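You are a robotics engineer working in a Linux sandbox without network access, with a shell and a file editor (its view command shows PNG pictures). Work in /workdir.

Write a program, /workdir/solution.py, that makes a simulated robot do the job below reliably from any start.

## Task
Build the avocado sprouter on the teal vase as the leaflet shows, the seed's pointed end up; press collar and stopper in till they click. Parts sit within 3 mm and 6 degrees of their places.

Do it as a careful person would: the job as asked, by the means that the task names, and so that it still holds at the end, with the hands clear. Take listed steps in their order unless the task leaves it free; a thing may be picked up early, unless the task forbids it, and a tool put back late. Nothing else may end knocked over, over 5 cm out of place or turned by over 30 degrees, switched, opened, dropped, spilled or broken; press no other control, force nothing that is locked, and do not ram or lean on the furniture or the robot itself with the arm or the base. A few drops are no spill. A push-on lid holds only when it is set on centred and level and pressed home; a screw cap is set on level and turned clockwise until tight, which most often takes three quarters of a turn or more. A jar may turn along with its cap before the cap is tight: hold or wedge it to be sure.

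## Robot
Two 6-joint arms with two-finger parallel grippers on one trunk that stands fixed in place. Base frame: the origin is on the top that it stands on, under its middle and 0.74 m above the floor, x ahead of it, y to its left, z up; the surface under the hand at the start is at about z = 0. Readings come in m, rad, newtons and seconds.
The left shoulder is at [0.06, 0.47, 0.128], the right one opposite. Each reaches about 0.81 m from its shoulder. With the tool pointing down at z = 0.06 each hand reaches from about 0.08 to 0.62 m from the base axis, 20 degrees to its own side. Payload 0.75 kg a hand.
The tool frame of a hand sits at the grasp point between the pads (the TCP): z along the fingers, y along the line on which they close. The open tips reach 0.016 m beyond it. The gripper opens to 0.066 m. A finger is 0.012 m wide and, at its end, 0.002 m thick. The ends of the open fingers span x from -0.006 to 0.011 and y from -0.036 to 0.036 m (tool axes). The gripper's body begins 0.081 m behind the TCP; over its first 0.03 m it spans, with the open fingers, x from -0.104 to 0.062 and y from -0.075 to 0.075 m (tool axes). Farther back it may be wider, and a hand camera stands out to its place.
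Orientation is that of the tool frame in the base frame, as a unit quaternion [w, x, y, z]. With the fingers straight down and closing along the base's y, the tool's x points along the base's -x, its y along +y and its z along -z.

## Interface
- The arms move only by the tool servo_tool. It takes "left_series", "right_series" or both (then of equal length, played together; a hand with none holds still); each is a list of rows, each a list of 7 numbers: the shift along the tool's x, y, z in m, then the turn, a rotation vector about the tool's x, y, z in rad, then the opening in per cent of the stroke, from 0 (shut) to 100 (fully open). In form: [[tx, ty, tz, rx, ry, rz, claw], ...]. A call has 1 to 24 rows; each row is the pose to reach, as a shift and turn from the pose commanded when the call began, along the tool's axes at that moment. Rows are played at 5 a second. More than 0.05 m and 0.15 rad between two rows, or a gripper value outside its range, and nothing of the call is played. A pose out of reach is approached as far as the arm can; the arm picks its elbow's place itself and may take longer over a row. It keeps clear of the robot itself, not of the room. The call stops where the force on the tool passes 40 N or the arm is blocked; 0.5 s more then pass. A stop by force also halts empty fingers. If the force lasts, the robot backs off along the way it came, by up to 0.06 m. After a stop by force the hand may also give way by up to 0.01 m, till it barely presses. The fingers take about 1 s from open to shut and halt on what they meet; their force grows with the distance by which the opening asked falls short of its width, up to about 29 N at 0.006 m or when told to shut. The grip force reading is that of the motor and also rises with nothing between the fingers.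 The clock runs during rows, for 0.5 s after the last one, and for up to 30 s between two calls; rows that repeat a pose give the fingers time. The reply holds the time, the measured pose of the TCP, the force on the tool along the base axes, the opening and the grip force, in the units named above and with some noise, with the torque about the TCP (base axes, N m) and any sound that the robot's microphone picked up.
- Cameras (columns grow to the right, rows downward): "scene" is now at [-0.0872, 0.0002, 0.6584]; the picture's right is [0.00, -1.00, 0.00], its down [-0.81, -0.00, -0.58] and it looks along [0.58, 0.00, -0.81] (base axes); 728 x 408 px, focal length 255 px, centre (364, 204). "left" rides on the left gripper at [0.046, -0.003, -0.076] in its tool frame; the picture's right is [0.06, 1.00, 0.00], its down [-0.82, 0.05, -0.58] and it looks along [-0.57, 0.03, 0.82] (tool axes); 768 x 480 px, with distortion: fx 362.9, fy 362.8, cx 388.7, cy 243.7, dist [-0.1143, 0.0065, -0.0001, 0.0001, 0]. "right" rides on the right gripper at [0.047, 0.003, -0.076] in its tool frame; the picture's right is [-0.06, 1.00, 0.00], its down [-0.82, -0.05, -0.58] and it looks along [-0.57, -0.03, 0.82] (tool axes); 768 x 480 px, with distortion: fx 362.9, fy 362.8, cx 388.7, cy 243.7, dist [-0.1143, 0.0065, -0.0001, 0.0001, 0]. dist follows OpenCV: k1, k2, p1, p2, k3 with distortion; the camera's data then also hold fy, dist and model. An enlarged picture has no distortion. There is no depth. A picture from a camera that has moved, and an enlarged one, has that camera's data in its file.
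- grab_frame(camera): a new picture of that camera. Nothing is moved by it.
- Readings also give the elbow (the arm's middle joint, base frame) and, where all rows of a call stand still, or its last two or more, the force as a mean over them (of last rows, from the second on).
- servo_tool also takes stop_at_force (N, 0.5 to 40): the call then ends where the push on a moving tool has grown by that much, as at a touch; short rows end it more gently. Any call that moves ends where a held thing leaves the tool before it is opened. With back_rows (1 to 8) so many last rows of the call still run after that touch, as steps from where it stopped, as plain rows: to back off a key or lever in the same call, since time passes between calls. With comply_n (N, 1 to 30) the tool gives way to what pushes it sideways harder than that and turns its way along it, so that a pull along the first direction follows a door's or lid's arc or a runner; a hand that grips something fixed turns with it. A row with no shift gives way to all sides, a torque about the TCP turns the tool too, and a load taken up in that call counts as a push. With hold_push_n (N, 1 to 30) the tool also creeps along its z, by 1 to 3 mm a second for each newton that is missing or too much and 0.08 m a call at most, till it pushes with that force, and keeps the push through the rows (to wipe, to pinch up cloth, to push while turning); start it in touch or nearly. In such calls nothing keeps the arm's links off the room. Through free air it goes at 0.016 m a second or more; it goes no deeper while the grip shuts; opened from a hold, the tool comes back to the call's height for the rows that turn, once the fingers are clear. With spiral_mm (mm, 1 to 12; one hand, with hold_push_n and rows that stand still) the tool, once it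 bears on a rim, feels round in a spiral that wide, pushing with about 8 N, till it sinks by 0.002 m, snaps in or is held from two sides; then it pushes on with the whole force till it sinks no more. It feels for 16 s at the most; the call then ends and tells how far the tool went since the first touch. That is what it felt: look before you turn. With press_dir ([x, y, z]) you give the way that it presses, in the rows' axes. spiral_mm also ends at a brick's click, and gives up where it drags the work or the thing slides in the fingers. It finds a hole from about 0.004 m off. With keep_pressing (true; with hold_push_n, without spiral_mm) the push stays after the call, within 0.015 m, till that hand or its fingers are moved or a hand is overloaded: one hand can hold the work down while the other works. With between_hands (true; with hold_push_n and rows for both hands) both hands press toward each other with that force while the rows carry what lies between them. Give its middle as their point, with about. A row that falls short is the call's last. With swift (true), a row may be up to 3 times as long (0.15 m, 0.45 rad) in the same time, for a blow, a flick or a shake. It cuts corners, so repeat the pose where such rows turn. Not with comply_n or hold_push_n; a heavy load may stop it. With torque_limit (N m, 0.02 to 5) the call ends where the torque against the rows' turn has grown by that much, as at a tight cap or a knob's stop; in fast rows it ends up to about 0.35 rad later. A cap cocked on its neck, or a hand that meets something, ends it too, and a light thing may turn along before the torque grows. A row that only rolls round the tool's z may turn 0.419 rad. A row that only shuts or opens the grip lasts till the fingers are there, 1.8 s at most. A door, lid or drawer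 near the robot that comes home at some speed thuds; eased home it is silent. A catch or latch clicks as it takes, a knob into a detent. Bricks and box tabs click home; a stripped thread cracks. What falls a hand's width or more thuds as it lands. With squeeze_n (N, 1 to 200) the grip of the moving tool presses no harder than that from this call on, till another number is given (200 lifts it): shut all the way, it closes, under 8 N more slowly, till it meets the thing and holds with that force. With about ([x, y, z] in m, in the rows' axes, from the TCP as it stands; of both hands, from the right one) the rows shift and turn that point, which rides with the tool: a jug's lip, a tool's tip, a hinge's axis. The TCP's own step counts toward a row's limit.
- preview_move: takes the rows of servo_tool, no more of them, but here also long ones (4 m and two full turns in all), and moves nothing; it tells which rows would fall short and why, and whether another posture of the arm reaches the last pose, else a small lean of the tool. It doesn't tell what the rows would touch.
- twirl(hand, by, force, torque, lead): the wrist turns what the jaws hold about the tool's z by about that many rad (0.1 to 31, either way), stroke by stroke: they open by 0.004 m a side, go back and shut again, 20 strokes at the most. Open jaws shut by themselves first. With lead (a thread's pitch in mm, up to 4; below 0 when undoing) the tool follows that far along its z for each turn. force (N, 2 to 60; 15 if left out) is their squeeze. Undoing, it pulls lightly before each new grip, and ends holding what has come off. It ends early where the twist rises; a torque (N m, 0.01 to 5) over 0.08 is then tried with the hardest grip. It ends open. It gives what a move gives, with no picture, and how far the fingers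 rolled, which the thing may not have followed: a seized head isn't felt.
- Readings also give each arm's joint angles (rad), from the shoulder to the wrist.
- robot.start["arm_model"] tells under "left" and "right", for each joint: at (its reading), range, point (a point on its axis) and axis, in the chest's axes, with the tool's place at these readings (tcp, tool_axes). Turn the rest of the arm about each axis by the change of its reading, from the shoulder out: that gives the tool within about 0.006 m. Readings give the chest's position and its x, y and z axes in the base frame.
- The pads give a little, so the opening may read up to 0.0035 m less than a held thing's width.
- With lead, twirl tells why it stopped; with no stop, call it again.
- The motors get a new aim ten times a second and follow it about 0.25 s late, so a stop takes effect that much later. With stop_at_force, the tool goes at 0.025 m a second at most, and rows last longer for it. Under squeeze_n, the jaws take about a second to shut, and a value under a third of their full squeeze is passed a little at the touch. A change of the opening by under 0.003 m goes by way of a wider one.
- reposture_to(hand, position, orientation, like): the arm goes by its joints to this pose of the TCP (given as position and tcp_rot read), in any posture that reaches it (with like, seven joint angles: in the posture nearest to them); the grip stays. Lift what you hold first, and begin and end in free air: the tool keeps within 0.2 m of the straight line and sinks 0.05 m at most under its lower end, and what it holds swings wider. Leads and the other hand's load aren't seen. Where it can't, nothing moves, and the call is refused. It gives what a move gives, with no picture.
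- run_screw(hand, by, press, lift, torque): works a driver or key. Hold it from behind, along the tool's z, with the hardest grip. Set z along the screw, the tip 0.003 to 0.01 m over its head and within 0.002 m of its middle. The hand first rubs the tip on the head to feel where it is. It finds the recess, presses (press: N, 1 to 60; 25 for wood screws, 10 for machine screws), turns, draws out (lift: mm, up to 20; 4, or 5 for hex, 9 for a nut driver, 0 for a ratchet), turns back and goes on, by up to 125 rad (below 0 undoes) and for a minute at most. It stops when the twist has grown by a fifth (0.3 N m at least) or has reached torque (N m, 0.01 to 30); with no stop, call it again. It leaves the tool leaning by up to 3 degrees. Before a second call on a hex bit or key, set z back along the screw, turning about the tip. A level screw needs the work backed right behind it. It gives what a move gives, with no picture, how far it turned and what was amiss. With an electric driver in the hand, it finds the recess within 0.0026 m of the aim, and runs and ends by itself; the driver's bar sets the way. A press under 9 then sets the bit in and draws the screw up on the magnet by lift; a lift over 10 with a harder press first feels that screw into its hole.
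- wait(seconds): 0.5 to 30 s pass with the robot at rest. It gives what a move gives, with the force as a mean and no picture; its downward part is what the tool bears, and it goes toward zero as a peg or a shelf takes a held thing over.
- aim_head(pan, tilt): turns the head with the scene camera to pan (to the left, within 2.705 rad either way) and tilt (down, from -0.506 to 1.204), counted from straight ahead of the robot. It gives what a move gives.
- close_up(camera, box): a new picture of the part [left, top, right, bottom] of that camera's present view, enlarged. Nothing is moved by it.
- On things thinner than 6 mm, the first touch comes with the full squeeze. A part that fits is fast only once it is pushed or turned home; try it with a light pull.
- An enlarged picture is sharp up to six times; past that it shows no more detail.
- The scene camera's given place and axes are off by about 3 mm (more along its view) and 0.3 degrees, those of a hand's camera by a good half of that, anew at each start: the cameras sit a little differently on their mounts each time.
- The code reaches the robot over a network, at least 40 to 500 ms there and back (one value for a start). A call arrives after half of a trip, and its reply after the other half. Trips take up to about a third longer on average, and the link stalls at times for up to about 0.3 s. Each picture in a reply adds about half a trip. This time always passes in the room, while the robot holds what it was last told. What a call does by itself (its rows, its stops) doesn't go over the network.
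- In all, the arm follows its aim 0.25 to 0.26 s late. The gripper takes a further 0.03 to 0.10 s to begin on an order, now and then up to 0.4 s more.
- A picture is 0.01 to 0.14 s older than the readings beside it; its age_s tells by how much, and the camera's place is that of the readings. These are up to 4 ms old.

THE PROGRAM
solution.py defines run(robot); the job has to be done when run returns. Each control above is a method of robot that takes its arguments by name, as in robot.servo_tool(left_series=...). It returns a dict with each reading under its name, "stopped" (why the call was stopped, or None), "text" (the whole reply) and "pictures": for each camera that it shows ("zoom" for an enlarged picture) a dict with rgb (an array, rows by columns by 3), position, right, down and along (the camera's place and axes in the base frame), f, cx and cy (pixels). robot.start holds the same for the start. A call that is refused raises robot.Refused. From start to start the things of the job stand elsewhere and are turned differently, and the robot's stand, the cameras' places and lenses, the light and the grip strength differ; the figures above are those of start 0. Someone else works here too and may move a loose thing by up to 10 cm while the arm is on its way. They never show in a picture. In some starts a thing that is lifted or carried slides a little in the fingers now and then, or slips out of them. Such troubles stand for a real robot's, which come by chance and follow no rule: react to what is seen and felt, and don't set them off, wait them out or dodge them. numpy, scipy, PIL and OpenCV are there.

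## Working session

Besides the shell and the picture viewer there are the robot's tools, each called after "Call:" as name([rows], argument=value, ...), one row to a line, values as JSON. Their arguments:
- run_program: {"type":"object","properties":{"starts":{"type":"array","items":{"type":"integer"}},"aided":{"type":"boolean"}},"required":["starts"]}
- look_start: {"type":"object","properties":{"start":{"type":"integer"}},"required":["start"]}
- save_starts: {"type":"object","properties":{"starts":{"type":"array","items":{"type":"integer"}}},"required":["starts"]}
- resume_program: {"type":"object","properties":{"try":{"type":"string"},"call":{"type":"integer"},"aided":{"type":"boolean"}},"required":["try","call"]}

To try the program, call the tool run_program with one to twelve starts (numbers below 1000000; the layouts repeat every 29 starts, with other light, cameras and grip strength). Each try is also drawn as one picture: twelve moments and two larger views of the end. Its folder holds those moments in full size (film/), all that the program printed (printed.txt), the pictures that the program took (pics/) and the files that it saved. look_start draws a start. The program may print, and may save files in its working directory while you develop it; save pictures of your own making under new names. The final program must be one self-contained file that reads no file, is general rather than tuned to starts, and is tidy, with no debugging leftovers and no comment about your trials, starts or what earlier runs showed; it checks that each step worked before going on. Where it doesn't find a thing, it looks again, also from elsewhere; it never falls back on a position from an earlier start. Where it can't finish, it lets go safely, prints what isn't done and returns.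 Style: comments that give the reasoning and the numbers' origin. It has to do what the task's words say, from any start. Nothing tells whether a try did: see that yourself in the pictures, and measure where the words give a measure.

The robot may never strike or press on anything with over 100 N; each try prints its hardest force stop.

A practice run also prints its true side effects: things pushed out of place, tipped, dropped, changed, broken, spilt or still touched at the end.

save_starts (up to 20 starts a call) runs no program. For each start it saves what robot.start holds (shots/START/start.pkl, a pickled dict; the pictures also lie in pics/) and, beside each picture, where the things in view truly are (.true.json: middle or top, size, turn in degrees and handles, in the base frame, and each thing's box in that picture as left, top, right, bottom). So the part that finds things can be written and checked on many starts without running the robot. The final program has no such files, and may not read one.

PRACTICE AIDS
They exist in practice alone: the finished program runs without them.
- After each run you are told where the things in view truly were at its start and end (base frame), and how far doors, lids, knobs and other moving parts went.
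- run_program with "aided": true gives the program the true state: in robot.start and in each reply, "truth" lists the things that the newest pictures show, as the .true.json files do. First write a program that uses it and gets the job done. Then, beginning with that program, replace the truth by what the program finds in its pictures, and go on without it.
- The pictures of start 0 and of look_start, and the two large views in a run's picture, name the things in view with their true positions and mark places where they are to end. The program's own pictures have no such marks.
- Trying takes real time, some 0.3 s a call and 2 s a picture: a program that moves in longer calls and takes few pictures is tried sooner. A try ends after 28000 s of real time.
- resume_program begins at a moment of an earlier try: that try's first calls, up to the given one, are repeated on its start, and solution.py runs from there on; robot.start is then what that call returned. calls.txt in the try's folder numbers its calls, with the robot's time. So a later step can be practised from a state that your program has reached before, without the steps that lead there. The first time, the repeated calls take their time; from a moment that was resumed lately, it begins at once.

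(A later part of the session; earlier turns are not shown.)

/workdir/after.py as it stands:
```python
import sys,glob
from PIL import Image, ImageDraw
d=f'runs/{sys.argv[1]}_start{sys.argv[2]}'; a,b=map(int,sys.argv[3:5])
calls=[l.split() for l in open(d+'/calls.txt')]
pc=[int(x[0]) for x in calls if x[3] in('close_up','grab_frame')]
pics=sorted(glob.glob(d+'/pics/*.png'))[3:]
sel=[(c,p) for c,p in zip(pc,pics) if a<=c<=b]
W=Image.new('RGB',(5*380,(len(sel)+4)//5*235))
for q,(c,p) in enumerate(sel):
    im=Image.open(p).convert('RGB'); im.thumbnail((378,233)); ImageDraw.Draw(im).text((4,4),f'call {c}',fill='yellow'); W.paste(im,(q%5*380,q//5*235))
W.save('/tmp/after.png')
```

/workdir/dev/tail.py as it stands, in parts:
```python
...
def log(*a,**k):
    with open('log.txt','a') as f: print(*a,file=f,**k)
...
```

View /workdir/runs/063_start218/film/09_396s.png

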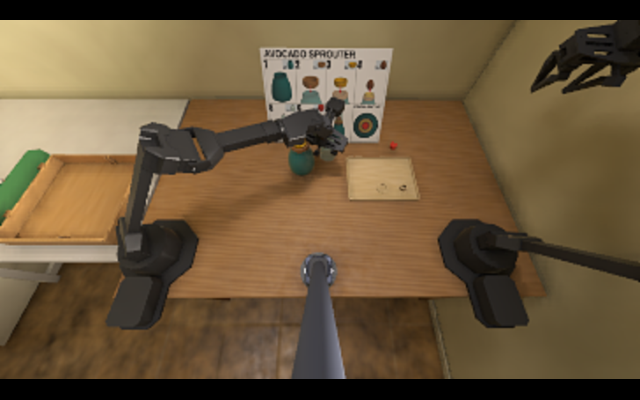

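```bash
cd /workdir && head -c 900 shots/1005/pics/*scene.true.json 2>/dev/null || (ls shots/1005 shots/1005/pics); echo; ls runs/063_start205 | grep -v 'dbg_\|big_\|state_'; for d in runs/059_* runs/061_* runs/063_*; do echo "$d $(grep '^final' $d/log.txt | tail -5 | sed 's/final //; s/| mine.*//' | awk '{printf "%s | ", $0}' | tr -s ' ')"; done | cut -c1-260
```

```text
{"time_s": 0.0, "things": [{"name": "sprouting vase", "centre": [0.208, 0.058, 0.056], "size": [0.094, 0.094, 0.112], "yaw": -178.0, "tilt": 0, "foot_top_z": [0.0, 0.112], "box": [241, 235, 288, 283]}, {"name": "seed cradle", "centre": [0.3, -0.342, 0.01], "size": [0.046, 0.046, 0.019], "yaw": -123.0, "tilt": 0, "foot_top_z": [0.0, 0.019], "box": [382, 166, 398, 181]}, {"name": "avocado seed", "centre": [0.394, -0.308, 0.022], "size": [0.033, 0.033, 0.044], "yaw": 164.0, "tilt": 0, "foot_top_z": [0.0, 0.044], "box": [359, 148, 370, 161]}, {"name": "glass dome", "centre": [0.376, 0.127, 0.042], "size": [0.053, 0.053, 0.083], "yaw": 157.0, "tilt": 0, "foot_top_z": [0.0, 0.083], "box": [203, 204, 234, 233]}, {"name": "cork collar", "centre": [0.277, -0.099, 0.016], "size": [0.057, 0.057, 0.022], "yaw": -167.0, "tilt": 0, "foot_top_z": [0.005, 0.027], "box": [305, 202, 328, 224]}, {"name": "
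calls.txt
film
film.png
keep.pkl
log.txt
pics
printed.txt
solution.py
runs/059_start1005 collar [0.7 0.4 0.4] [-0.4 -0.1] 0.07 | cradle [ 1.7 0.3 -1.4] [-2.7 -1.7] 0.25 | seed [-0.2 0.5 0.1] [ 0.5 -0.1] 0.68 | dome [0.5 0.4 0.2] [ 0.7 -0.1] 0.4 | stopper [ 0. 0.3 -0.1] [-0.8 -0. ] 0.88 | 
runs/059_start180 collar [ 0.9 -0.5 0.3] [-0.9 0.7] 0.06 | cradle [ 0.2 -0.1 0. ] [ 0. -0.2] 0.18 | seed [-0.3 0.3 0. ] [ 0.4 -0.2] 0.44 | dome [-0.4 0.2 -0.6] [1.2 0.6] 0.4 | stopper [ 0. 0.3 -0.1] [-1.2 -0. ] 0.91 | 
runs/059_start186 collar [0.3 0.9 0.4] [0.9 0.5] 0.22 | cradle [ 0.1 0.3 -0.1] [ 0.3 -0. ] 0.18 | seed [-0.6 0.3 -0.1] [0.8 0. ] 0.79 | dome [ 0.3 -0.3 -0.5] [1.5 0.4] 0.46 | stopper [ 0.7 -0.3 -0.3] [-0.4 -0.1] 0.95 | 
runs/059_start187 collar [-0.3 -0.1 -0.1] [ 0.4 -0.5] 0.0 | cradle [0.2 0.2 0. ] [-0.1 -0. ] 0.2 | seed [-0.6 -1. -0.3] [0.6 1. ] 0.6 | dome [ 0.2 1.1 -0.3] [1.2 0.7] 0.44 | stopper [0. 1. 0.1] [-0.3 -0.2] 0.94 | 
runs/059_start188 collar [-0. -0.2 0. ] [ 0.8 -1. ] 0.08 | cradle [ 0.2 -0.2 0.1] [-0. -0.1] 0.2 | seed [-0.2 1.1 0.1] [0.5 0.2] 0.68 | dome [-0.3 0.3 -0.6] [-1.5 -0.1] 0.46 | stopper [ 0.1 0.4 -0.3] [-0.6 -0.1] 0.99 | 
runs/059_start189 collar [ 0.1 -0.1 0.2] [1. 0.1] 0.0 | cradle [0.1 0.2 0. ] [0.1 0. ] 0.16 | seed [-0.9 0.8 -0.5] [0.4 0.3] 0.74 | dome [ 0.4 -0.2 -0.7] [1.5 0.2] 0.51 | stopper [ 0.3 -0.2 -0.3] [-0.3 -0.1] 0.93 | 
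runs/059_start190 collar [-0.2 0.6 0.5] [ 8.4 -3. ] 0.18 | cradle [ 0.2 -0.2 0.1] [0.3 0. ] 0.13 | seed [-0.9 -0.4 0.1] [1.2 0.5] 0.23 | dome [ 0.8 0.3 -1.2] [0.6 0.2] 0.37 | stopper [ 0.3 0.2 -0.5] [-0.6 -0.1] 0.9 | 
runs/059_start191 collar [0.2 0.1 0.5] [1.5 0.4] 0.03 | cradle [ 0. -0.1 -0. ] [-0.2 0.4] 0.19 | seed [-0.4 -1.2 -0.5] [0.1 0.1] 0.75 | dome [ 1.1 0.1 -1.9] [2.3 0.3] 0.42 | stopper [ 0.3 -0.1 -0.1] [-0.7 -0.2] 0.95 | 
runs/059_start192 collar [-0.1 -0.4 0.1] [ 1.1 -0.5] 0.0 | cradle [ 0.1 -0.1 0.1] [-0.3 0.2] 0.19 | seed [-0. -1.1 -0.4] [ 0.4 -0.2] 0.64 | dome [0.7 0.4 0.1] [-0.3 0.2] 0.47 | stopper [-0. 0.2 -0.1] [-0.2 0. ] 0.95 | 
runs/059_start193 collar [-0.1 -0.1 0.1] [-0.3 -0. ] 0.05 | cradle [ 2.1 0.8 -1.9] [-4.6 -2.9] 0.23 | seed [-0.9 0.2 -0.1] [0.9 0.4] 0.64 | dome [ 0.7 0.3 -0.1] [1.1 0.7] 0.37 | stopper [0.4 0.2 0.1] [-0.6 -0.2] 0.91 | 
runs/059_start194 collar [0.6 0.5 0.4] [-0.2 -0.1] 0.1 | cradle [ 0.1 0.2 -0.1] [ 0.5 -0.1] 0.2 | seed [-0.9 0.5 -0.1] [ 0.7 -0. ] 0.63 | dome [ 1.3 -0.3 -1.8] [3.2 0. ] 0.39 | stopper [ 1.1 -0.4 -0.5] [-7.5 -0.1] 0.99 | 
runs/059_start60 collar [ 0.2 -0.1 -0. ] [ 1.3 -1.2] 0.07 | cradle [-0. -0.1 0.2] [-0.2 -0.9] 0.19 | seed [-4.5 -1.2 -0. ] [ -3.6 -50.4] 0.0 | dome [ 0.2 0.5 -1.3] [3.1 1.1] 0.4 | stopper [ 0.1 0.4 -0.1] [-0.6 -0.1] 0.88 | 
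runs/061_start187 collar [-0.3 -0.3 -0.1] [ 0.3 -0.5] 0.06 | cradle [ 0.2 -0.1 0. ] [0.1 0.2] 0.2 | seed [-0.2 -1.2 -0.3] [0.4 0.6] 0.63 | dome [ 0.4 0.6 -0.1] [0.3 0.3] 0.42 | stopper [ 0. 0.3 -0.1] [-0.4 -0.3] 0.89 | 
runs/061_start195 collar [0.4 0.1 0.5] [ 1. -0.5] 0.0 | cradle [-0. -0.5 -0.2] [ 0. -0.1] 0.23 | seed [-0.6 -0.1 -0.3] [ 0.4 -0.2] 0.56 | dome [ 0.7 0.4 -0.1] [0.6 0.1] 0.43 | stopper [ 0.3 0.3 -0.2] [-0.6 0.2] 0.94 | 
runs/061_start196 collar [-0.5 -0.1 -0.1] [-0.6 -0.6] 0.1 | cradle [ 0.1 0. -0. ] [ 0. -0.1] 0.18 | seed [-0.6 1. -0.2] [ 0.4 -0. ] 0.57 | dome [ 0.7 -0.2 0.2] [ 0.2 -0. ] 0.41 | stopper [ 0.3 -0.3 -0.1] [-1.1 -0.2] 0.98 | 
runs/061_start197 collar [ 0. -0.4 -0. ] [ 1.1 -0.5] 0.05 | cradle [ 0.2 -0.4 0.1] [-0.3 0.5] 0.21 | seed [ 0.3 -1.9 -0.2] [0.4 0.2] 0.71 | dome [-0.4 0.2 -0.7] [-1.5 -0.4] 0.47 | stopper [-0. 0.3 -0.3] [-1.1 -0.2] 0.96 | 
runs/061_start198 collar [-0.5 -0.6 0.3] [0.9 2.9] 0.04 | cradle [-0.3 0.3 -0.2] [-0. 0.] 0.19 | seed [-1.1 -0.2 -0.7] [0.3 0.3] 0.79 | dome [ 0.9 -0.3 -0. ] [ 0.7 -0. ] 0.4 | stopper [ 0.5 -0.3 0. ] [-0.3 -0. ] 0.94 | 
runs/061_start199 collar [ 0. -0.6 -0. ] [ 1. -0.4] 0.07 | cradle [ 0.1 -0.3 -0.1] [0.3 0.2] 0.16 | seed [-0.4 -0.3 -0.2] [0.5 0.1] 0.88 | dome [0.6 0.5 0.1] [-0.3 0.4] 0.47 | stopper [ 0.1 0.5 -0.3] [-0.3 0. ] 0.92 | 
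runs/061_start200 collar [ 0.3 -0.8 -0.1] [ 0.1 -0.1] 0.14 | cradle [ 0.2 -0.4 -0. ] [-0.2 0.3] 0.19 | seed [-0.7 -1.7 -1. ] [ 0.2 -0.1] 0.62 | dome [ 0.3 0.7 -0.8] [-2.1 -0.5] 0.48 | stopper [ 0.1 0.5 -0.1] [-0.9 -0.1] 0.96 | 
runs/061_start201 collar [ 0. -0.4 0. ] [-0.7 0.2] 0.07 | cradle [ 0. 0.1 -0. ] [-0.3 -0.3] 0.19 | seed [-0.8 0.8 -0.4] [0.5 0.5] 0.73 | dome [ 4.1 -0.1 -2.3] [3. 0.3] 0.35 | stopper [ 0.3 -0.4 -0. ] [-0.2 -0.1] 0.96 | 
runs/061_start202 collar [ 0.4 -0.2 0.3] [ 0.9 -0.5] 0.0 | cradle [ 0.2 -0.3 0.1] [-0.1 0.2] 0.17 | seed [ 0.1 -1.1 0.1] [0.2 0.1] 0.71 | dome [ 0. 0.6 -0.4] [1.2 0.4] 0.45 | stopper [ 0.1 0.5 -0.3] [-0.2 0. ] 0.88 | 
runs/061_start203 collar [-0.4 -0.3 -0. ] [-0.8 0.5] 0.07 | cradle [ 0.1 -0.1 0. ] [-0.4 -0.1] 0.15 | seed [-0.8 0.7 -0.6] [-0. 0.8] 0.61 | dome [ 0.7 0.2 -0.4] [0.4 0.2] 0.4 | stopper [0.2 0.1 0.1] [-1.1 -0.1] 0.87 | 
runs/061_start204 collar [ 0.2 -0.4 0.1] [-0.1 1.3] 0.04 | cradle [ 0. 0.2 -0. ] [-0.1 -0.3] 0.16 | seed [-1.2 0.4 -0.6] [0.4 0.4] 0.78 | dome [ 0.1 -0.6 -0.5] [-0.6 -0.3] 0.52 | stopper [ 0.7 -0.4 -0.2] [-0.6 -0. ] 0.88 | 
runs/061_start60 collar [0. 0.1 0.1] [-0.3 -0.1] 0.06 | cradle [ 0.1 -0.4 -0.1] [0. 0.2] 0.17 | seed [-0.1 -0.3 0.1] [0.5 0.1] 0.52 | dome [ 0.5 0.6 -0.1] [0.5 0.3] 0.39 | stopper [ 0.1 0.5 -0. ] [-0.6 -0.1] 0.92 | 
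runs/063_start205 collar [-0.3 -0.3 -0.1] [ 0.1 -0.3] 0.09 | cradle [ 0.5 -0.1 -0.8] [-0.5 1. ] 0.16 | seed [-5.3 -3.6 1.9] [-14.9 -35.6] 0.0 | dome [ 0.8 0.3 -0.3] [-1.2 -0.2] 0.37 | stopper [ 0.8 0.4 -0.2] [-0.7 -0.4] 0.79 | 
runs/063_start207 collar [-0.9 -0.5 0.5] [ 3.1 -0.9] 0.0 | cradle [ 0. -0.2 -0.2] [-0.1 0.2] 0.17 | seed [-0.8 -1.2 -0.9] [0.3 0.4] 0.69 | dome [ 1.7 0.8 -2.2] [2. 0.7] 0.41 | stopper [ 0.3 0.2 -0.1] [-0.6 -0.1] 0.94 | 
runs/063_start213 collar [0.8 0.6 0.4] [-0.4 -1.1] 0.11 | cradle [ 1.7 0.5 -1.6] [-2. -1.5] 0.24 | seed [-0.7 0.5 0.1] [ 1. -0.2] 0.73 | dome [ 1.1 -0.4 -1.7] [ 2.1 -0.2] 0.36 | stopper [ 0.3 -0.4 -0.2] [-0.6 -0.1] 0.89 | 
runs/063_start217 collar [0.5 0.1 0.7] [ 1.2 -0.2] 0.09 | cradle [ 1.9 0.4 -1.4] [-2.2 -1.9] 0.2 | seed [-0.8 0.2 -0.4] [0.3 0.4] 0.68 | dome [0.3 0.4 0.2] [0.1 0. ] 0.48 | stopper [-0.1 0.4 -0.2] [-0.3 -0.1] 0.97 | 
runs/063_start218 collar [ 0.5 -0.5 0.4] [0.7 0.1] 0.0 | cradle [ 0.1 -0.1 0.1] [ 0.2 -0.1] 0.17 | seed [-0.9 1.1 -0.6] [0.1 0.6] 0.72 | dome [ 0.3 0. -0.6] [1.1 0.1] 0.53 | stopper [ 0.2 -0. -0.5] [-0.2 0.1] 0.89 | 
runs/063_start219 collar [0.9 0.3 0.5] [-0.2 -0. ] 0.07 | cradle [ 0. -0. -0.2] [0.6 0.1] 0.15 | seed [-0.5 0.3 -0.1] [-0.1 -0.1] 0.34 | dome [ 0.9 -0.1 -0. ] [-0.1 0.1] 0.44 | stopper [ 0.7 0. -0.3] [-0.6 -0.2] 0.87 | 
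runs/063_start220 collar [-0.1 -0.4 0. ] [-0.9 0.3] 0.05 | cradle [ 0.1 -0.4 -0. ] [-0.4 0.2] 0.19 | seed [-0.6 -1. -0.5] [0.5 0.1] 0.74 | dome [ 0.7 0.1 -2.2] [-0.7 -0.7] 0.45 | stopper [ 0.2 0.1 -0.1] [-0.7 -0.2] 0.9 | 
runs/063_start221 collar [-0. -0.6 -0.1] [-0.6 0.2] 0.11 | cradle [ 0.4 -0.3 0.1] [-0.5 0.4] 0.17 | seed [ 0.1 -1.6 -0.4] [ 0.4 -0.1] 0.64 | dome [ 0.5 0.3 -0. ] [ 1.1 -0. ] 0.44 | stopper [0.4 0.3 0. ] [-0.2 -0.2] 0.94 | 
runs/063_start222 collar [0.9 0.2 0.6] [-0.6 0.1] 0.04 | cradle [ 1.5 0.5 -1.7] [-1.9 -1.3] 0.24 | seed [-1.5 0.7 -0.6] [0.3 0.5] 0.52 | dome [ 0.7 -0.2 -1.1] [2.2 0.6] 0.42 | stopper [ 0.2 -0.2 -0.2] [-0.7 0. ] 0.92 | 
runs/063_start223 collar [-0.2 -0.1 0.1] [-0.4 -0.1] 0.06 | cradle [ 1.4 -0. -1.6] [-2.2 0.7] 0.21 | seed [-1. 0. -0.2] [0.8 0.1] 0.45 | dome [ 1.1 -0.2 0.1] [0.9 0.1] 0.43 | stopper [ 0.3 -0.3 -0. ] [-0.6 -0.2] 0.97 | 
runs/063_start224 collar [ 0.5 -0.1 0.5] [-0.5 -0. ] 0.0 | cradle [-0.1 0.3 -0. ] [ 0. -0.2] 0.22 | seed [-0.6 1.5 -0.2] [0.2 0.2] 0.6 | dome [ 0.7 -0.1 0.1] [0.5 0.2] 0.49 | stopper [ 0.3 -0.2 -0. ] [-0.5 0.1] 0.97 | 
runs/063_start225 collar [-0.5 -0.4 0.3] [ 1.6 -1.5] 0.09 | cradle [ 0.1 -0.2 -0.1] [-0.1 0.1] 0.19 | seed [-0.6 0.1 -0.2] [0.6 0.2] 0.76 | dome [ 0. 0.5 -0.7] [-1.5 0.3] 0.46 | stopper [ 0.3 0.6 -0.1] [-0.6 -0.1] 0.97 | 
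```

```bash
cd /workdir && grep -v '^     q\|nudge\|refit' runs/063_start205/log.txt | sed -n '/\[142\]/,/\[261\]/p' | cut -c1-200; grep -n "def bend" -A12 src/40_arm.py; grep -n "bend()" src/*.py; grep -l "short" runs/0[3-6]*/printed.txt | while read f; do echo $f; grep short $f | cut -c1-200 | head -2; done | tail -40
```

```text
[142] seed right 0.89 pitch 17 [0.162 0.099 0.123]
  route right 0.1 0.025 1 3 1
  confirm vase zoom_on 0.75
  confirm seed look_at 0.83
  confirm dome zoom_on 0.64
  confirm stopper zoom_on 0.82
learn right 0.95 31 moved [ 0.   0.  -0.1] [-0.01  0.02  0.03] rms 0.26 0.36
    seed [0.98, 0.62, 0.67, 0.76, 0.79, 0.99]
  standoff [ 0.2 -0.2 -0.2] [0.01 0.01 1.  ] 0.99 | mine [ 417.  -292.2   21.9] 0.5
  arrive [-0.9 -0.9  0.7]
  width 0.0308
  load [ 0.1  0.2 -0.2] [ 0.1  0.4 -0. ] 0.93 0.0308 | mine [ 416.6 -291.9   40.1] 1.2
  direct 0.64
  route right 0.1 0.025 3 3 3
  load [0.  0.1 0.1] [-0.1  0.3  0. ] 0.96 0.0307 | mine [164.1 106.3 166.6] 1.7
  seat cradle [161.1  98.7  -0.5] 0.85 [-0.   0.  -0.1] 0.88 | mine [161.   98.8 125.6] 0.0
  load [ 0.  0. -0.] [-0.1  0.4  0. ] 0.95 0.0307 | mine [161.   98.1 162.5] 0.4
  seat cradle [161.2  98.4  -0.3] 0.81 [-0.   0.1 -0.1] 0.85 | mine [161.1  98.8 125.8] 0.1
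  peck seed 0.0006 0.0011
   lower [-0.3 -0.7 13.9] tilt 0.4 push -0.5 1
   lower [-0.3 -0.1 10.5] tilt 0.5 push 0.0 1
   lower [-0.2  0.1  9.5] tilt 0.5 push -0.1 1
   lower [-0.3 -0.8  4.6] tilt 0.5 push -0.5 1
   lower [-0.2 -0.1  3.9] tilt 0.5 push 0.2 1
   lower [-0.  -0.   1.4] tilt 0.5 push -0.9 1
   lower [0.1 0.3 1.6] tilt 0.6 push -0.7 1
   lower [0.2 0.7 1.8] tilt 0.7 push 0.2 1
   lower [-0.1  0.1 -1.7] tilt 0.6 push -0.1 1
  load [ 0. -0. -0.] [-0.1  0.3  0. ] 0.97 0.0307 | mine [161.1  98.5 146.9] 0.5
  seat cradle [161.2  98.5  -0.1] 0.77 [-0.   0.2 -0.1] 0.91 | mine [161.1  98.8 126.1] 0.0
  resight [-0.1  0.1  2.3] [-0.2 -0.2  2.1]
   lower [-0.2 -0.2  2.1] tilt 0.6 push 0.0 1
   lower [-0.2 -0.2  2.3] tilt 0.7 push -0.4 1
   lower [0.8 0.4 0.1] tilt 0.7 push 0.0 1
  seat cradle [161.2  98.9  -0.6] 0.78 [-0.   0.1 -0.1] 0.89 | mine [161.1  99.2 125.5] 0.0
  set [ 0.9  0.6 -0. ] [-0.1  0.4] 1.0 | mine [162.1  99.8 144.2] 0.4
  route right 0.1 0.025 3 3 1
  confirm vase zoom_on 0.7
  confirm dome zoom_on 0.65
  confirm stopper zoom_on 0.82
  direct 1.21
[188] dome right 1.21 pitch 25 [0.161 0.099 0.125]
  route right 0.1 0.025 1 3 3
  confirm vase zoom_on 0.7
  confirm dome zoom_on 0.66
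  confirm stopper zoom_on 0.83
learn right 0.94 19 moved [-0.3  0.2 -0.3] [0.06 0.04 0.05] rms 0.26 0.36
    dome [0.74, 0.17, 0.23, 0.21, 0.16, 0.36, 0.74]
  standoff [-0.4 -0.6  0.2] [-0. -0.  1.] 0.74 | mine [ 244.9 -400.3   41.8] 0.1
  arrive [-0.5  1.3 -0.2]
  width 0.0541
  load [ 6.2  0.4 11.8] [-0.2  0.   0.1] 0.66 0.0541 | mine [ 242.1 -399.3   47.5] 0.4
[207]   regrip
   lower [-2.9  1.2  5.7] tilt 0.0 push -8.3 1
   lower [-0.6 -0.8  3. ] tilt 1.0 push -0.9 1
   lower [ 1.  -1.5  0.3] tilt 2.0 push 3.5 1
  route right 0.1 0.025 1 3 1
  confirm vase zoom_on 0.68
  confirm dome zoom_on 0.62
  confirm stopper zoom_on 0.83
  direct 1.23
[214] dome right 1.23 pitch 25 [0.161 0.099 0.125]
  route right 0.1 0.025 1 3 1
  confirm vase zoom_on 0.68
  confirm dome zoom_on 0.65
  confirm stopper zoom_on 0.84
learn right 0.94 19 moved [ 0.1 -0.  -0. ] [0.01 0.01 0.04] rms 0.23 0.36
    dome [0.76, 0.16, 0.2, 0.22, 0.28, 0.37, 0.75]
  standoff [ 0.6 -0.  -0.3] [ 0. -0.  1.] 0.76 | mine [ 245.8 -401.8   41.8] 0.1
  arrive [0.2 0.1 1.5]
  width 0.0541
  load [0.  0.3 0.1] [ 0.1 -0.1 -0.1] 0.69 0.0541 | mine [ 244.3 -400.8   61.3] 0.6
  direct 0.54
  route right 0.1 0.025 6 3 3
  load [ 0.2  0.1 -0. ] [ 0.1 -0.  -0. ] 0.64 0.0541 | mine [157.7  78.2 241.4] 1.5
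  seat cradle [161.5  98.5   0.2] 0.68 [-0.1  0.1 -0. ] 0.62 | mine [161.3  98.6 126.4] 0.0
  load [ 0. -0.  0.] [ 0.   0.1 -0. ] 0.62 0.0541 | mine [160.9  99.4 182.8] 0.5
  seat cradle [161.4  98.3   0.1] 0.69 [-0.1  0.3 -0.1] 0.61 | mine [161.3  98.7 126.2] 0.0
  seed check [ 0.9  0.8 -0.5] [0.1 0.4] 0.94
  peck dome 0.0006 0.0011
   lower [-0.3 -0.3  5.2] tilt 0.9 push -3.0 1
   lower [0.1 1.  3.7] tilt 0.5 push -4.3 1
   lower [0.1 1.4 2.3] tilt 0.4 push -1.7 1
   lower [0.6 1.3 0.4] tilt 0.7 push -1.6 1
   lower [-0.  -0.   6.4] tilt 0.7 push -1.6 1
   lower [-0.3 -0.4  4.4] tilt 0.7 push -0.4 1
   lower [-0.3 -0.6  1.4] tilt 0.7 push -0.8 1
   lower [-0.1 -0.1  1.5] tilt 0.6 push 0.0 1
   lower [-0.1  0.2  1. ] tilt 0.5 push 0.6 1
   lower [0.2 0.3 0.2] tilt 0.5 push 3.9 1
  seat cradle [161.4  98.1   0.2] 0.68 [-0.  0.  0.] 0.56 | mine [161.4  98.2 126.4] 0.0
  set [ 0.5  1.6 -0.4] [-0.   0.1] 0.68 | mine [161.9  99.8 166.8] 0.1
  seed check [ 1.4  1.2 -0.3] [-0.2 -0.5] 0.96
  route right 0.1 0.025 3 3 1
  confirm vase zoom_on 0.75
  confirm stopper zoom_on 0.84
  direct 1.12
[261] stopper left 1.12 pitch 25 [0.162 0.1   0.2  ]
241:    def bend(self):
242-        """Draw a stretched arm in, level and slowly, since its joints move fast there."""
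243-        for _ in range(4):
244-            if self.read[2] < 0.85:
245-                R = self.nominal.forward(self.aim)[1]
246-                step = R.T @ (2 * MM * UP - 5 * MM * heading(self.read[0]))
247-                self.servo([[*map(float, step * k), 0, 0, 0, self.claw]
248-                            for k in (1, 2, 3, 4, 5, 6, 6)])
249-                self.aim = self.read.copy()
250-
251-    def tip(self, pose=None):
252-        """The point that has to be placed exactly: the held part's foot, or else the pads."""
253-        p, R = pose or self.pose
src/80_scout.py:28:        arm.bend()
src/80_scout.py:197:            arm.bend()
runs/038_start59/printed.txt
[100] ["right hand out of reach, approached as far as the arm can: row 2 (row 2: the arm would meet the robot's body; short by 0.005 m and 0.0 rad)"]
runs/038_start77/printed.txt
[966] ["right hand out of reach, approached as far as the arm can: row 7 (row 7: the arm would meet the robot's body; short by 0.004 m and 0.0 rad)"]
runs/041_start103/printed.txt
[173] ["right hand out of reach, approached as far as the arm can: row 3 (row 3: the arm would meet the robot's body; short by 0.003 m and 0.0 rad)"]
[194] ["right hand out of reach, approached as far as the arm can: row 4 (row 4: the arm would meet the robot's body; short by 0.004 m and 0.0 rad)"]
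runs/042_start16/printed.txt
0.7 0.025 -150 -40 {'stopped': None, 'text': "right hand would fall short: row 8, 9, 10, 11, 12, 13, 14, 15, 16, 17, 18, 19, 20, 21, 22, 23, 24 (row 8: the arm would meet the robot's body; short by 0.
0.7 0.025 0 0 {'stopped': None, 'text': "right hand would fall short: row 19, 20, 21, 22, 23, 24 (row 19: the arm would meet the robot's body; short by 0.013 m and 0.0 rad; no clear posture reaches th
runs/059_start193/printed.txt
[283] ["right hand out of reach, approached as far as the arm can: row 7 (row 7: the arm would meet the robot's body; short by 0.006 m and 0.0 rad)"]
runs/063_start222/printed.txt
[265] ["right hand out of reach, approached as far as the arm can: row 7 (row 7: the arm would meet the robot's body; short by 0.006 m and 0.0 rad)"]
```

```bash
cd /workdir && cat > /tmp/st.py <<'E'
import glob,re,numpy as np
rows=[];nb=0;ng=0
for d in sorted(glob.glob('runs/05[0-9]_*')+glob.glob('runs/06*_*')):
    try: L=open(d+'/log.txt').read().split('\n')
    except: continue
    cur=None
    for i,l in enumerate(L):
        m=re.match(r'\[\d+\] (collar|cradle|seed|dome|stopper) ',l)
        if m: cur=m.group(1)
        if l.startswith('   lower'): last=np.array(l.split('[')[1].split(']')[0].split(),float)
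        if l.startswith('  set ') and cur=='seed':
            v=np.array(l.split('[')[1].split(']')[0].split(),float); rows.append((np.hypot(*v[:2]),d,v,last))
        if l.startswith('  seed check') and rows and rows[-1][1]==d:
            v=np.array(l.split('[')[1].split(']')[0].split(),float); rows[-1]=rows[-1][:4]+(v,)
rows.sort(key=lambda r:-r[0])
print(len(rows),np.percentile([r[0] for r in rows],[25,50,75,90,95]))
for r in rows[:16]: print(round(r[0],1),*r[1:])
E
python3 /tmp/st.py; grep -c "NOT SEATED" runs/0[4-6]*/printed.txt | grep -v ':0'; grep -h "NOT SEATED\|peck failed" runs/0[4-6]*/printed.txt | sed 's/\[[0-9]*\]//' | awk '{print $1,$2,$3}' | sort | uniq -c
```

```text
63 [0.50495098 0.6        0.93531887 1.16961407 1.45359799]
7.9 runs/060_start60 [-4.7  6.3 -0.5] [0.4 0.3 0.3]
4.7 runs/060_start60 [-2.8  3.8  0.9] [0.4 0.3 0.3]
4.4 runs/060_start60 [-2.6  3.5  0.2] [0.4 0.3 0.3]
1.5 runs/063_start222 [-1.4  0.4  0. ] [-0.7  0.7  0.2] [-1.3  1.1 -0.9]
1.4 runs/057_start182 [1.3 0.6 0.2] [ 1.   0.3 -0. ]
1.3 runs/060_start60 [-0.5 -1.2 -0.4] [-0.3 -0.5  0.2] [-0.5 -1.   0.1]
1.2 runs/059_start188 [0.4 1.1 0.1] [0.4 1.  0.1]
1.2 runs/057_start179 [ 1.   0.6 -0.2] [ 0.8  0.1 -0.1]
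1.1 runs/054_start139 [ 0.7 -0.9 -0. ] [ 0.7 -0.3 -0.2]
1.1 runs/061_start197 [ 0.7 -0.9  0.2] [ 0.7 -0.6  0.2] [ 0.8 -1.  -0.4]
1.1 runs/059_start189 [ 0.5 -1.   0. ] [ 0.3 -0.7  0.1]
1.1 runs/063_start224 [ 0.   1.1 -0.2] [0.  0.5 0.2] [ 0.2  1.1 -0.5]
1.1 runs/063_start205 [ 0.9  0.6 -0. ] [0.8 0.4 0.1] [ 1.4  1.2 -0.3]
1.0 runs/059_start180 [1.  0.2 0. ] [0.8 0.3 0.6]
1.0 runs/063_start221 [ 0.1 -1.   0.1] [ 0.5 -0.8  0.3] [ 0.4 -1.  -0.6]
0.9 runs/059_start191 [ 0.3 -0.9 -0.5] [ 0.2 -1.  -0.4]
runs/060_start60/printed.txt:1
      1 NOT SEATED seed
      1 peck failed collar
      4 peck failed cradle
      2 peck failed dome
     18 peck failed seed
      1 peck failed stopper
```

```bash
cd /workdir && cat > /tmp/bd.py <<'E'
import glob,re,numpy as np
# moves that began with a stretched elbow, and the least elbow reading
for d in sorted(glob.glob('runs/05[7-9]_*')+glob.glob('runs/06*_*')):
    try: L=[l for l in open(d+'/log.txt') if l.startswith('     q')]
    except: continue
    Q=[(int(l.split()[1]),[np.array(eval(x)) for x in re.findall(r'\[[^\]]*\]',l)[:2]]) for l in L]
    out=[]
    for (c0,a),(c1,b) in zip(Q,Q[1:]):
        for k in (0,1):
            if a[k][3]<0.85 and 0.15<b[k][3]-a[k][3]<0.7 and abs(a[k][0]-b[k][0])<0.012: out.append((c1,'LR'[k],float(a[k][3]),float(b[k][3])))
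    if Q: print(d[5:],round(min(min(q[0][3],q[1][3]) for c,q in Q),2),out)
E
python3 /tmp/bd.py
```

```text
057_start174 0.79 []
057_start175 0.75 [(173, 'L', 0.754, 1.056)]
057_start176 0.69 [(226, 'R', 0.784, 0.956), (254, 'L', 0.693, 0.962), (272, 'L', 0.838, 1.07)]
057_start177 0.77 []
057_start178 1.04 []
057_start179 0.52 [(236, 'L', 0.525, 1.044)]
057_start180 0.84 [(2, 'L', 0.836, 1.005)]
057_start181 0.71 [(133, 'L', 0.712, 0.988), (252, 'L', 0.712, 0.995)]
057_start182 0.83 []
057_start183 0.78 [(112, 'R', 0.846, 1.04), (228, 'L', 0.78, 1.124)]
057_start184 1.03 []
057_start185 0.82 [(211, 'L', 0.815, 1.049), (278, 'R', 0.838, 1.0)]
059_start1005 0.82 []
059_start180 0.76 [(2, 'L', 0.834, 1.002)]
059_start186 0.68 [(2, 'L', 0.764, 0.951), (76, 'L', 0.789, 1.056)]
059_start187 0.88 []
059_start188 0.68 [(103, 'R', 0.71, 0.944), (232, 'L', 0.848, 1.145), (249, 'L', 0.738, 0.958)]
059_start189 0.56 [(2, 'L', 0.803, 0.972), (104, 'R', 0.84, 1.028), (202, 'L', 0.56, 0.984), (222, 'L', 0.815, 1.056)]
059_start190 0.85 []
059_start191 0.71 [(72, 'L', 0.82, 1.052), (196, 'L', 0.81, 1.044), (252, 'R', 0.719, 0.902), (326, 'L', 0.789, 1.333)]
059_start192 0.76 [(83, 'L', 0.759, 1.016)]
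059_start193 0.84 []
059_start194 0.62 [(2, 'R', 0.62, 0.829), (3, 'R', 0.829, 0.984), (267, 'R', 0.805, 0.967)]
059_start60 0.63 [(248, 'R', 0.641, 0.883), (271, 'R', 0.808, 0.976), (299, 'L', 0.681, 0.935), (316, 'L', 0.819, 1.052)]
060_start60 0.65 [(470, 'L', 0.649, 0.944), (487, 'L', 0.833, 1.061)]
061_start187 0.56 [(265, 'R', 0.555, 1.117)]
061_start195 0.77 [(111, 'L', 0.829, 1.07), (283, 'R', 0.768, 0.946), (295, 'R', 0.784, 0.951)]
061_start196 0.63 [(196, 'R', 0.707, 0.864), (308, 'R', 0.819, 0.983)]
061_start197 0.78 [(207, 'L', 0.78, 1.025), (314, 'L', 0.831, 1.103)]
061_start198 0.82 [(278, 'L', 0.843, 1.381)]
061_start199 0.8 [(102, 'L', 0.796, 0.988)]
061_start200 1.01 []
061_start201 0.65 [(102, 'R', 0.731, 0.97)]
061_start202 0.59 [(2, 'R', 0.588, 0.826), (3, 'R', 0.826, 0.993)]
061_start203 0.81 []
061_start204 0.78 [(172, 'L', 0.785, 1.066)]
061_start60 0.71 [(245, 'L', 0.71, 0.958), (259, 'L', 0.843, 1.079)]
063_start205 0.68 [(2, 'L', 0.827, 0.993), (267, 'L', 0.677, 0.955), (286, 'L', 0.834, 1.07)]
063_start207 0.81 [(2, 'R', 0.808, 0.972)]
063_start213 0.86 []
063_start217 0.82 [(191, 'L', 0.824, 1.157)]
063_start218 0.58 [(2, 'L', 0.775, 0.963), (194, 'L', 0.576, 0.979), (214, 'L', 0.817, 1.047)]
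063_start219 0.9 []
063_start220 0.77 [(82, 'L', 0.792, 1.04), (185, 'L', 0.789, 1.026), (314, 'L', 0.768, 1.349)]
063_start221 0.77 [(2, 'R', 0.766, 0.955), (76, 'L', 0.77, 1.025)]
063_start222 0.75 [(2, 'L', 0.826, 0.979), (133, 'R', 0.798, 0.958), (344, 'L', 0.752, 1.105)]
063_start223 0.82 [(2, 'R', 0.838, 0.998)]
063_start224 0.75 [(121, 'L', 0.834, 1.072), (305, 'R', 0.784, 0.951), (319, 'R', 0.754, 0.932)]
063_start225 0.55 [(108, 'R', 0.801, 1.0), (275, 'R', 0.801, 0.967), (288, 'R', 0.552, 0.791), (289, 'R', 0.791, 0.965)]
```

```bash
cd /workdir && python3 after.py 063 222 235 350 && python3 - <<'E'
from PIL import Image
im=Image.open('/tmp/after.png'); print(im.size); im.resize((im.width*4//5,im.height*4//5)).save('/tmp/after.png')
E
grep -v '^     q\|nudge\|refit\|confirm' runs/063_start222/log.txt | sed -n '/\[235\]/,/\[338\]/p' | cut -c1-170
```

```text
(1900, 2350)
[235] stopper right 10.5 pitch -43 [ 0.132 -0.08   0.013]
  route right 0.1 0.025 1 3 1
learn right 0.93 20 moved [-0.2 -0.1  0.1] [-0.02 -0.01 -0.  ] rms 0.18 0.35
    stopper [0.45, 0.65, 0.38, 0.4, 0.34, 0.42, 0.71]
  standoff [-0.2  1.4  0.3] [-0.01 -0.01 -1.  ] 0.71 | mine [ 163.2 -333.2   11.7] 179.3
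  arrive [-0.2  0.2  1.3]
  width 0.0243
  load [ 0.1  0.5 -0.1] [-0.   0.4 -0. ] 0.71 0.0243 | mine [ 162.2 -333.9   31.2] 178.6
  direct inf
  route right 0.1 0.025 1 3 3
  load [-0.2  0.1  0.3] [-0.  -0.1 -0. ] 0.72 0.0243 | mine [118.6 -77.9  33.3] 89.9
   lower [1.3 1.7 6.6] tilt 0.9 push 0.0 1
   lower [0.4 1.4 3.2] tilt 0.8 push -1.2 1
   lower [0.6 0.3 0.4] tilt 1.1 push -2.7 1
[265] ["right hand out of reach, approached as far as the arm can: row 7 (row 7: the arm would meet the robot's body; short by 0.006 m and 0.0 rad)"]
[265] Setback: the right arm was stopped: out of reach
  route right 0.1 0.025 19 3 3
tray 0.07
  spot vase 0.42
    vase [0.72]
    vase [0.53]
  found vase [ 0. -0.  1.] | mine [208.6  57.9  55.9] 0.3
  perched? stopper 0.07
  spot stopper 0.69
    stopper [0.35, 0.3, 0.98, 0.57, 0.98, 0.98]
  found stopper [1.   0.02 0.  ] | mine [121.7 -82.8  12.9] 89.8
  direct 17.96
[276] stopper right 3.94 pitch -42 [0.36 0.02 0.  ]
  route right 0.1 0.025 1 3 19
learn right 0.93 20 moved [-0.4 -0.2 -0. ] [-0.03 -0.01 -0.01] rms 0.18 0.35
    stopper [0.02, 0.02, 0.03, 0.02, 0.03, 0.02, 0.02]
  standoff [  0.4 -11.7  -1.4] [-0.01  0.    1.  ] 0.02 | mine [122.1 -94.5  11.5] 0.4
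[285] Setback: the stopper is no longer where it was
  route right 0.1 0.025 19 3 1
tray 0.07
  spot vase 0.42
    vase [0.7]
    vase [0.5]
  found vase [ 0. -0.  1.] | mine [208.6  58.   55.9] 0.3
  perched? stopper 0.04
  spot stopper 0.73
    stopper [0.36, 0.31, 0.42, 0.43, 0.43, 0.37]
  spot stopper 0.0
  route right 0.1 0.025 6 3 1
  spot stopper 0.76
    stopper [0.24, 0.32, 0.37, 0.33, 0.62, 0.62]
  found stopper [-0.61  0.79 -0.11] | mine [159.1  -6.5  12.9] 96.1
  route right 0.1 0.025 1 3 6
  direct 31.9
[302] stopper right 10.84 pitch 17 [0.094 0.01  0.013]
  route right 0.1 0.025 1 3 19
learn right 0.7 10 moved [ 0.1 -0.3  0.1] [-0.02 -0.01 -0.01] rms 0.99 0.99
    stopper [0.39, 0.29, 0.37, 0.47, 0.41, 0.4, 0.4]
  standoff [ 0.9 -0.8 -0.2] [-0.84  0.54  0.08] 0.47 | mine [160.   -7.3  12.7] 85.7
  arrive [-1.   0.2  5.6]
  width 0.0246
  load [ 1.   0.1 -0.3] [-0.7 27.8  0.6] 0.96 0.0246 | mine [159.   -7.2  28.5] 57.9
  direct 24.77
  route right 0.1 0.025 26 3 16
  load [0.  0.  0.1] [-0.1  0.9 -0. ] 0.86 0.0246 | mine [ 100.6 -159.6   32.3] 0.7
   lower [0.6 0.1 4.3] tilt 0.2 push 0.0 1
   lower [0.5 0.6 1.5] tilt 0.4 push -0.4 1
   lower [0.3 0.4 0.5] tilt 0.6 push 5.8 1
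  route right 0.1 0.025 14 3 1
  direct 0.86
[338] stopper left 0.86 pitch 24 [0.208 0.058 0.199]
```

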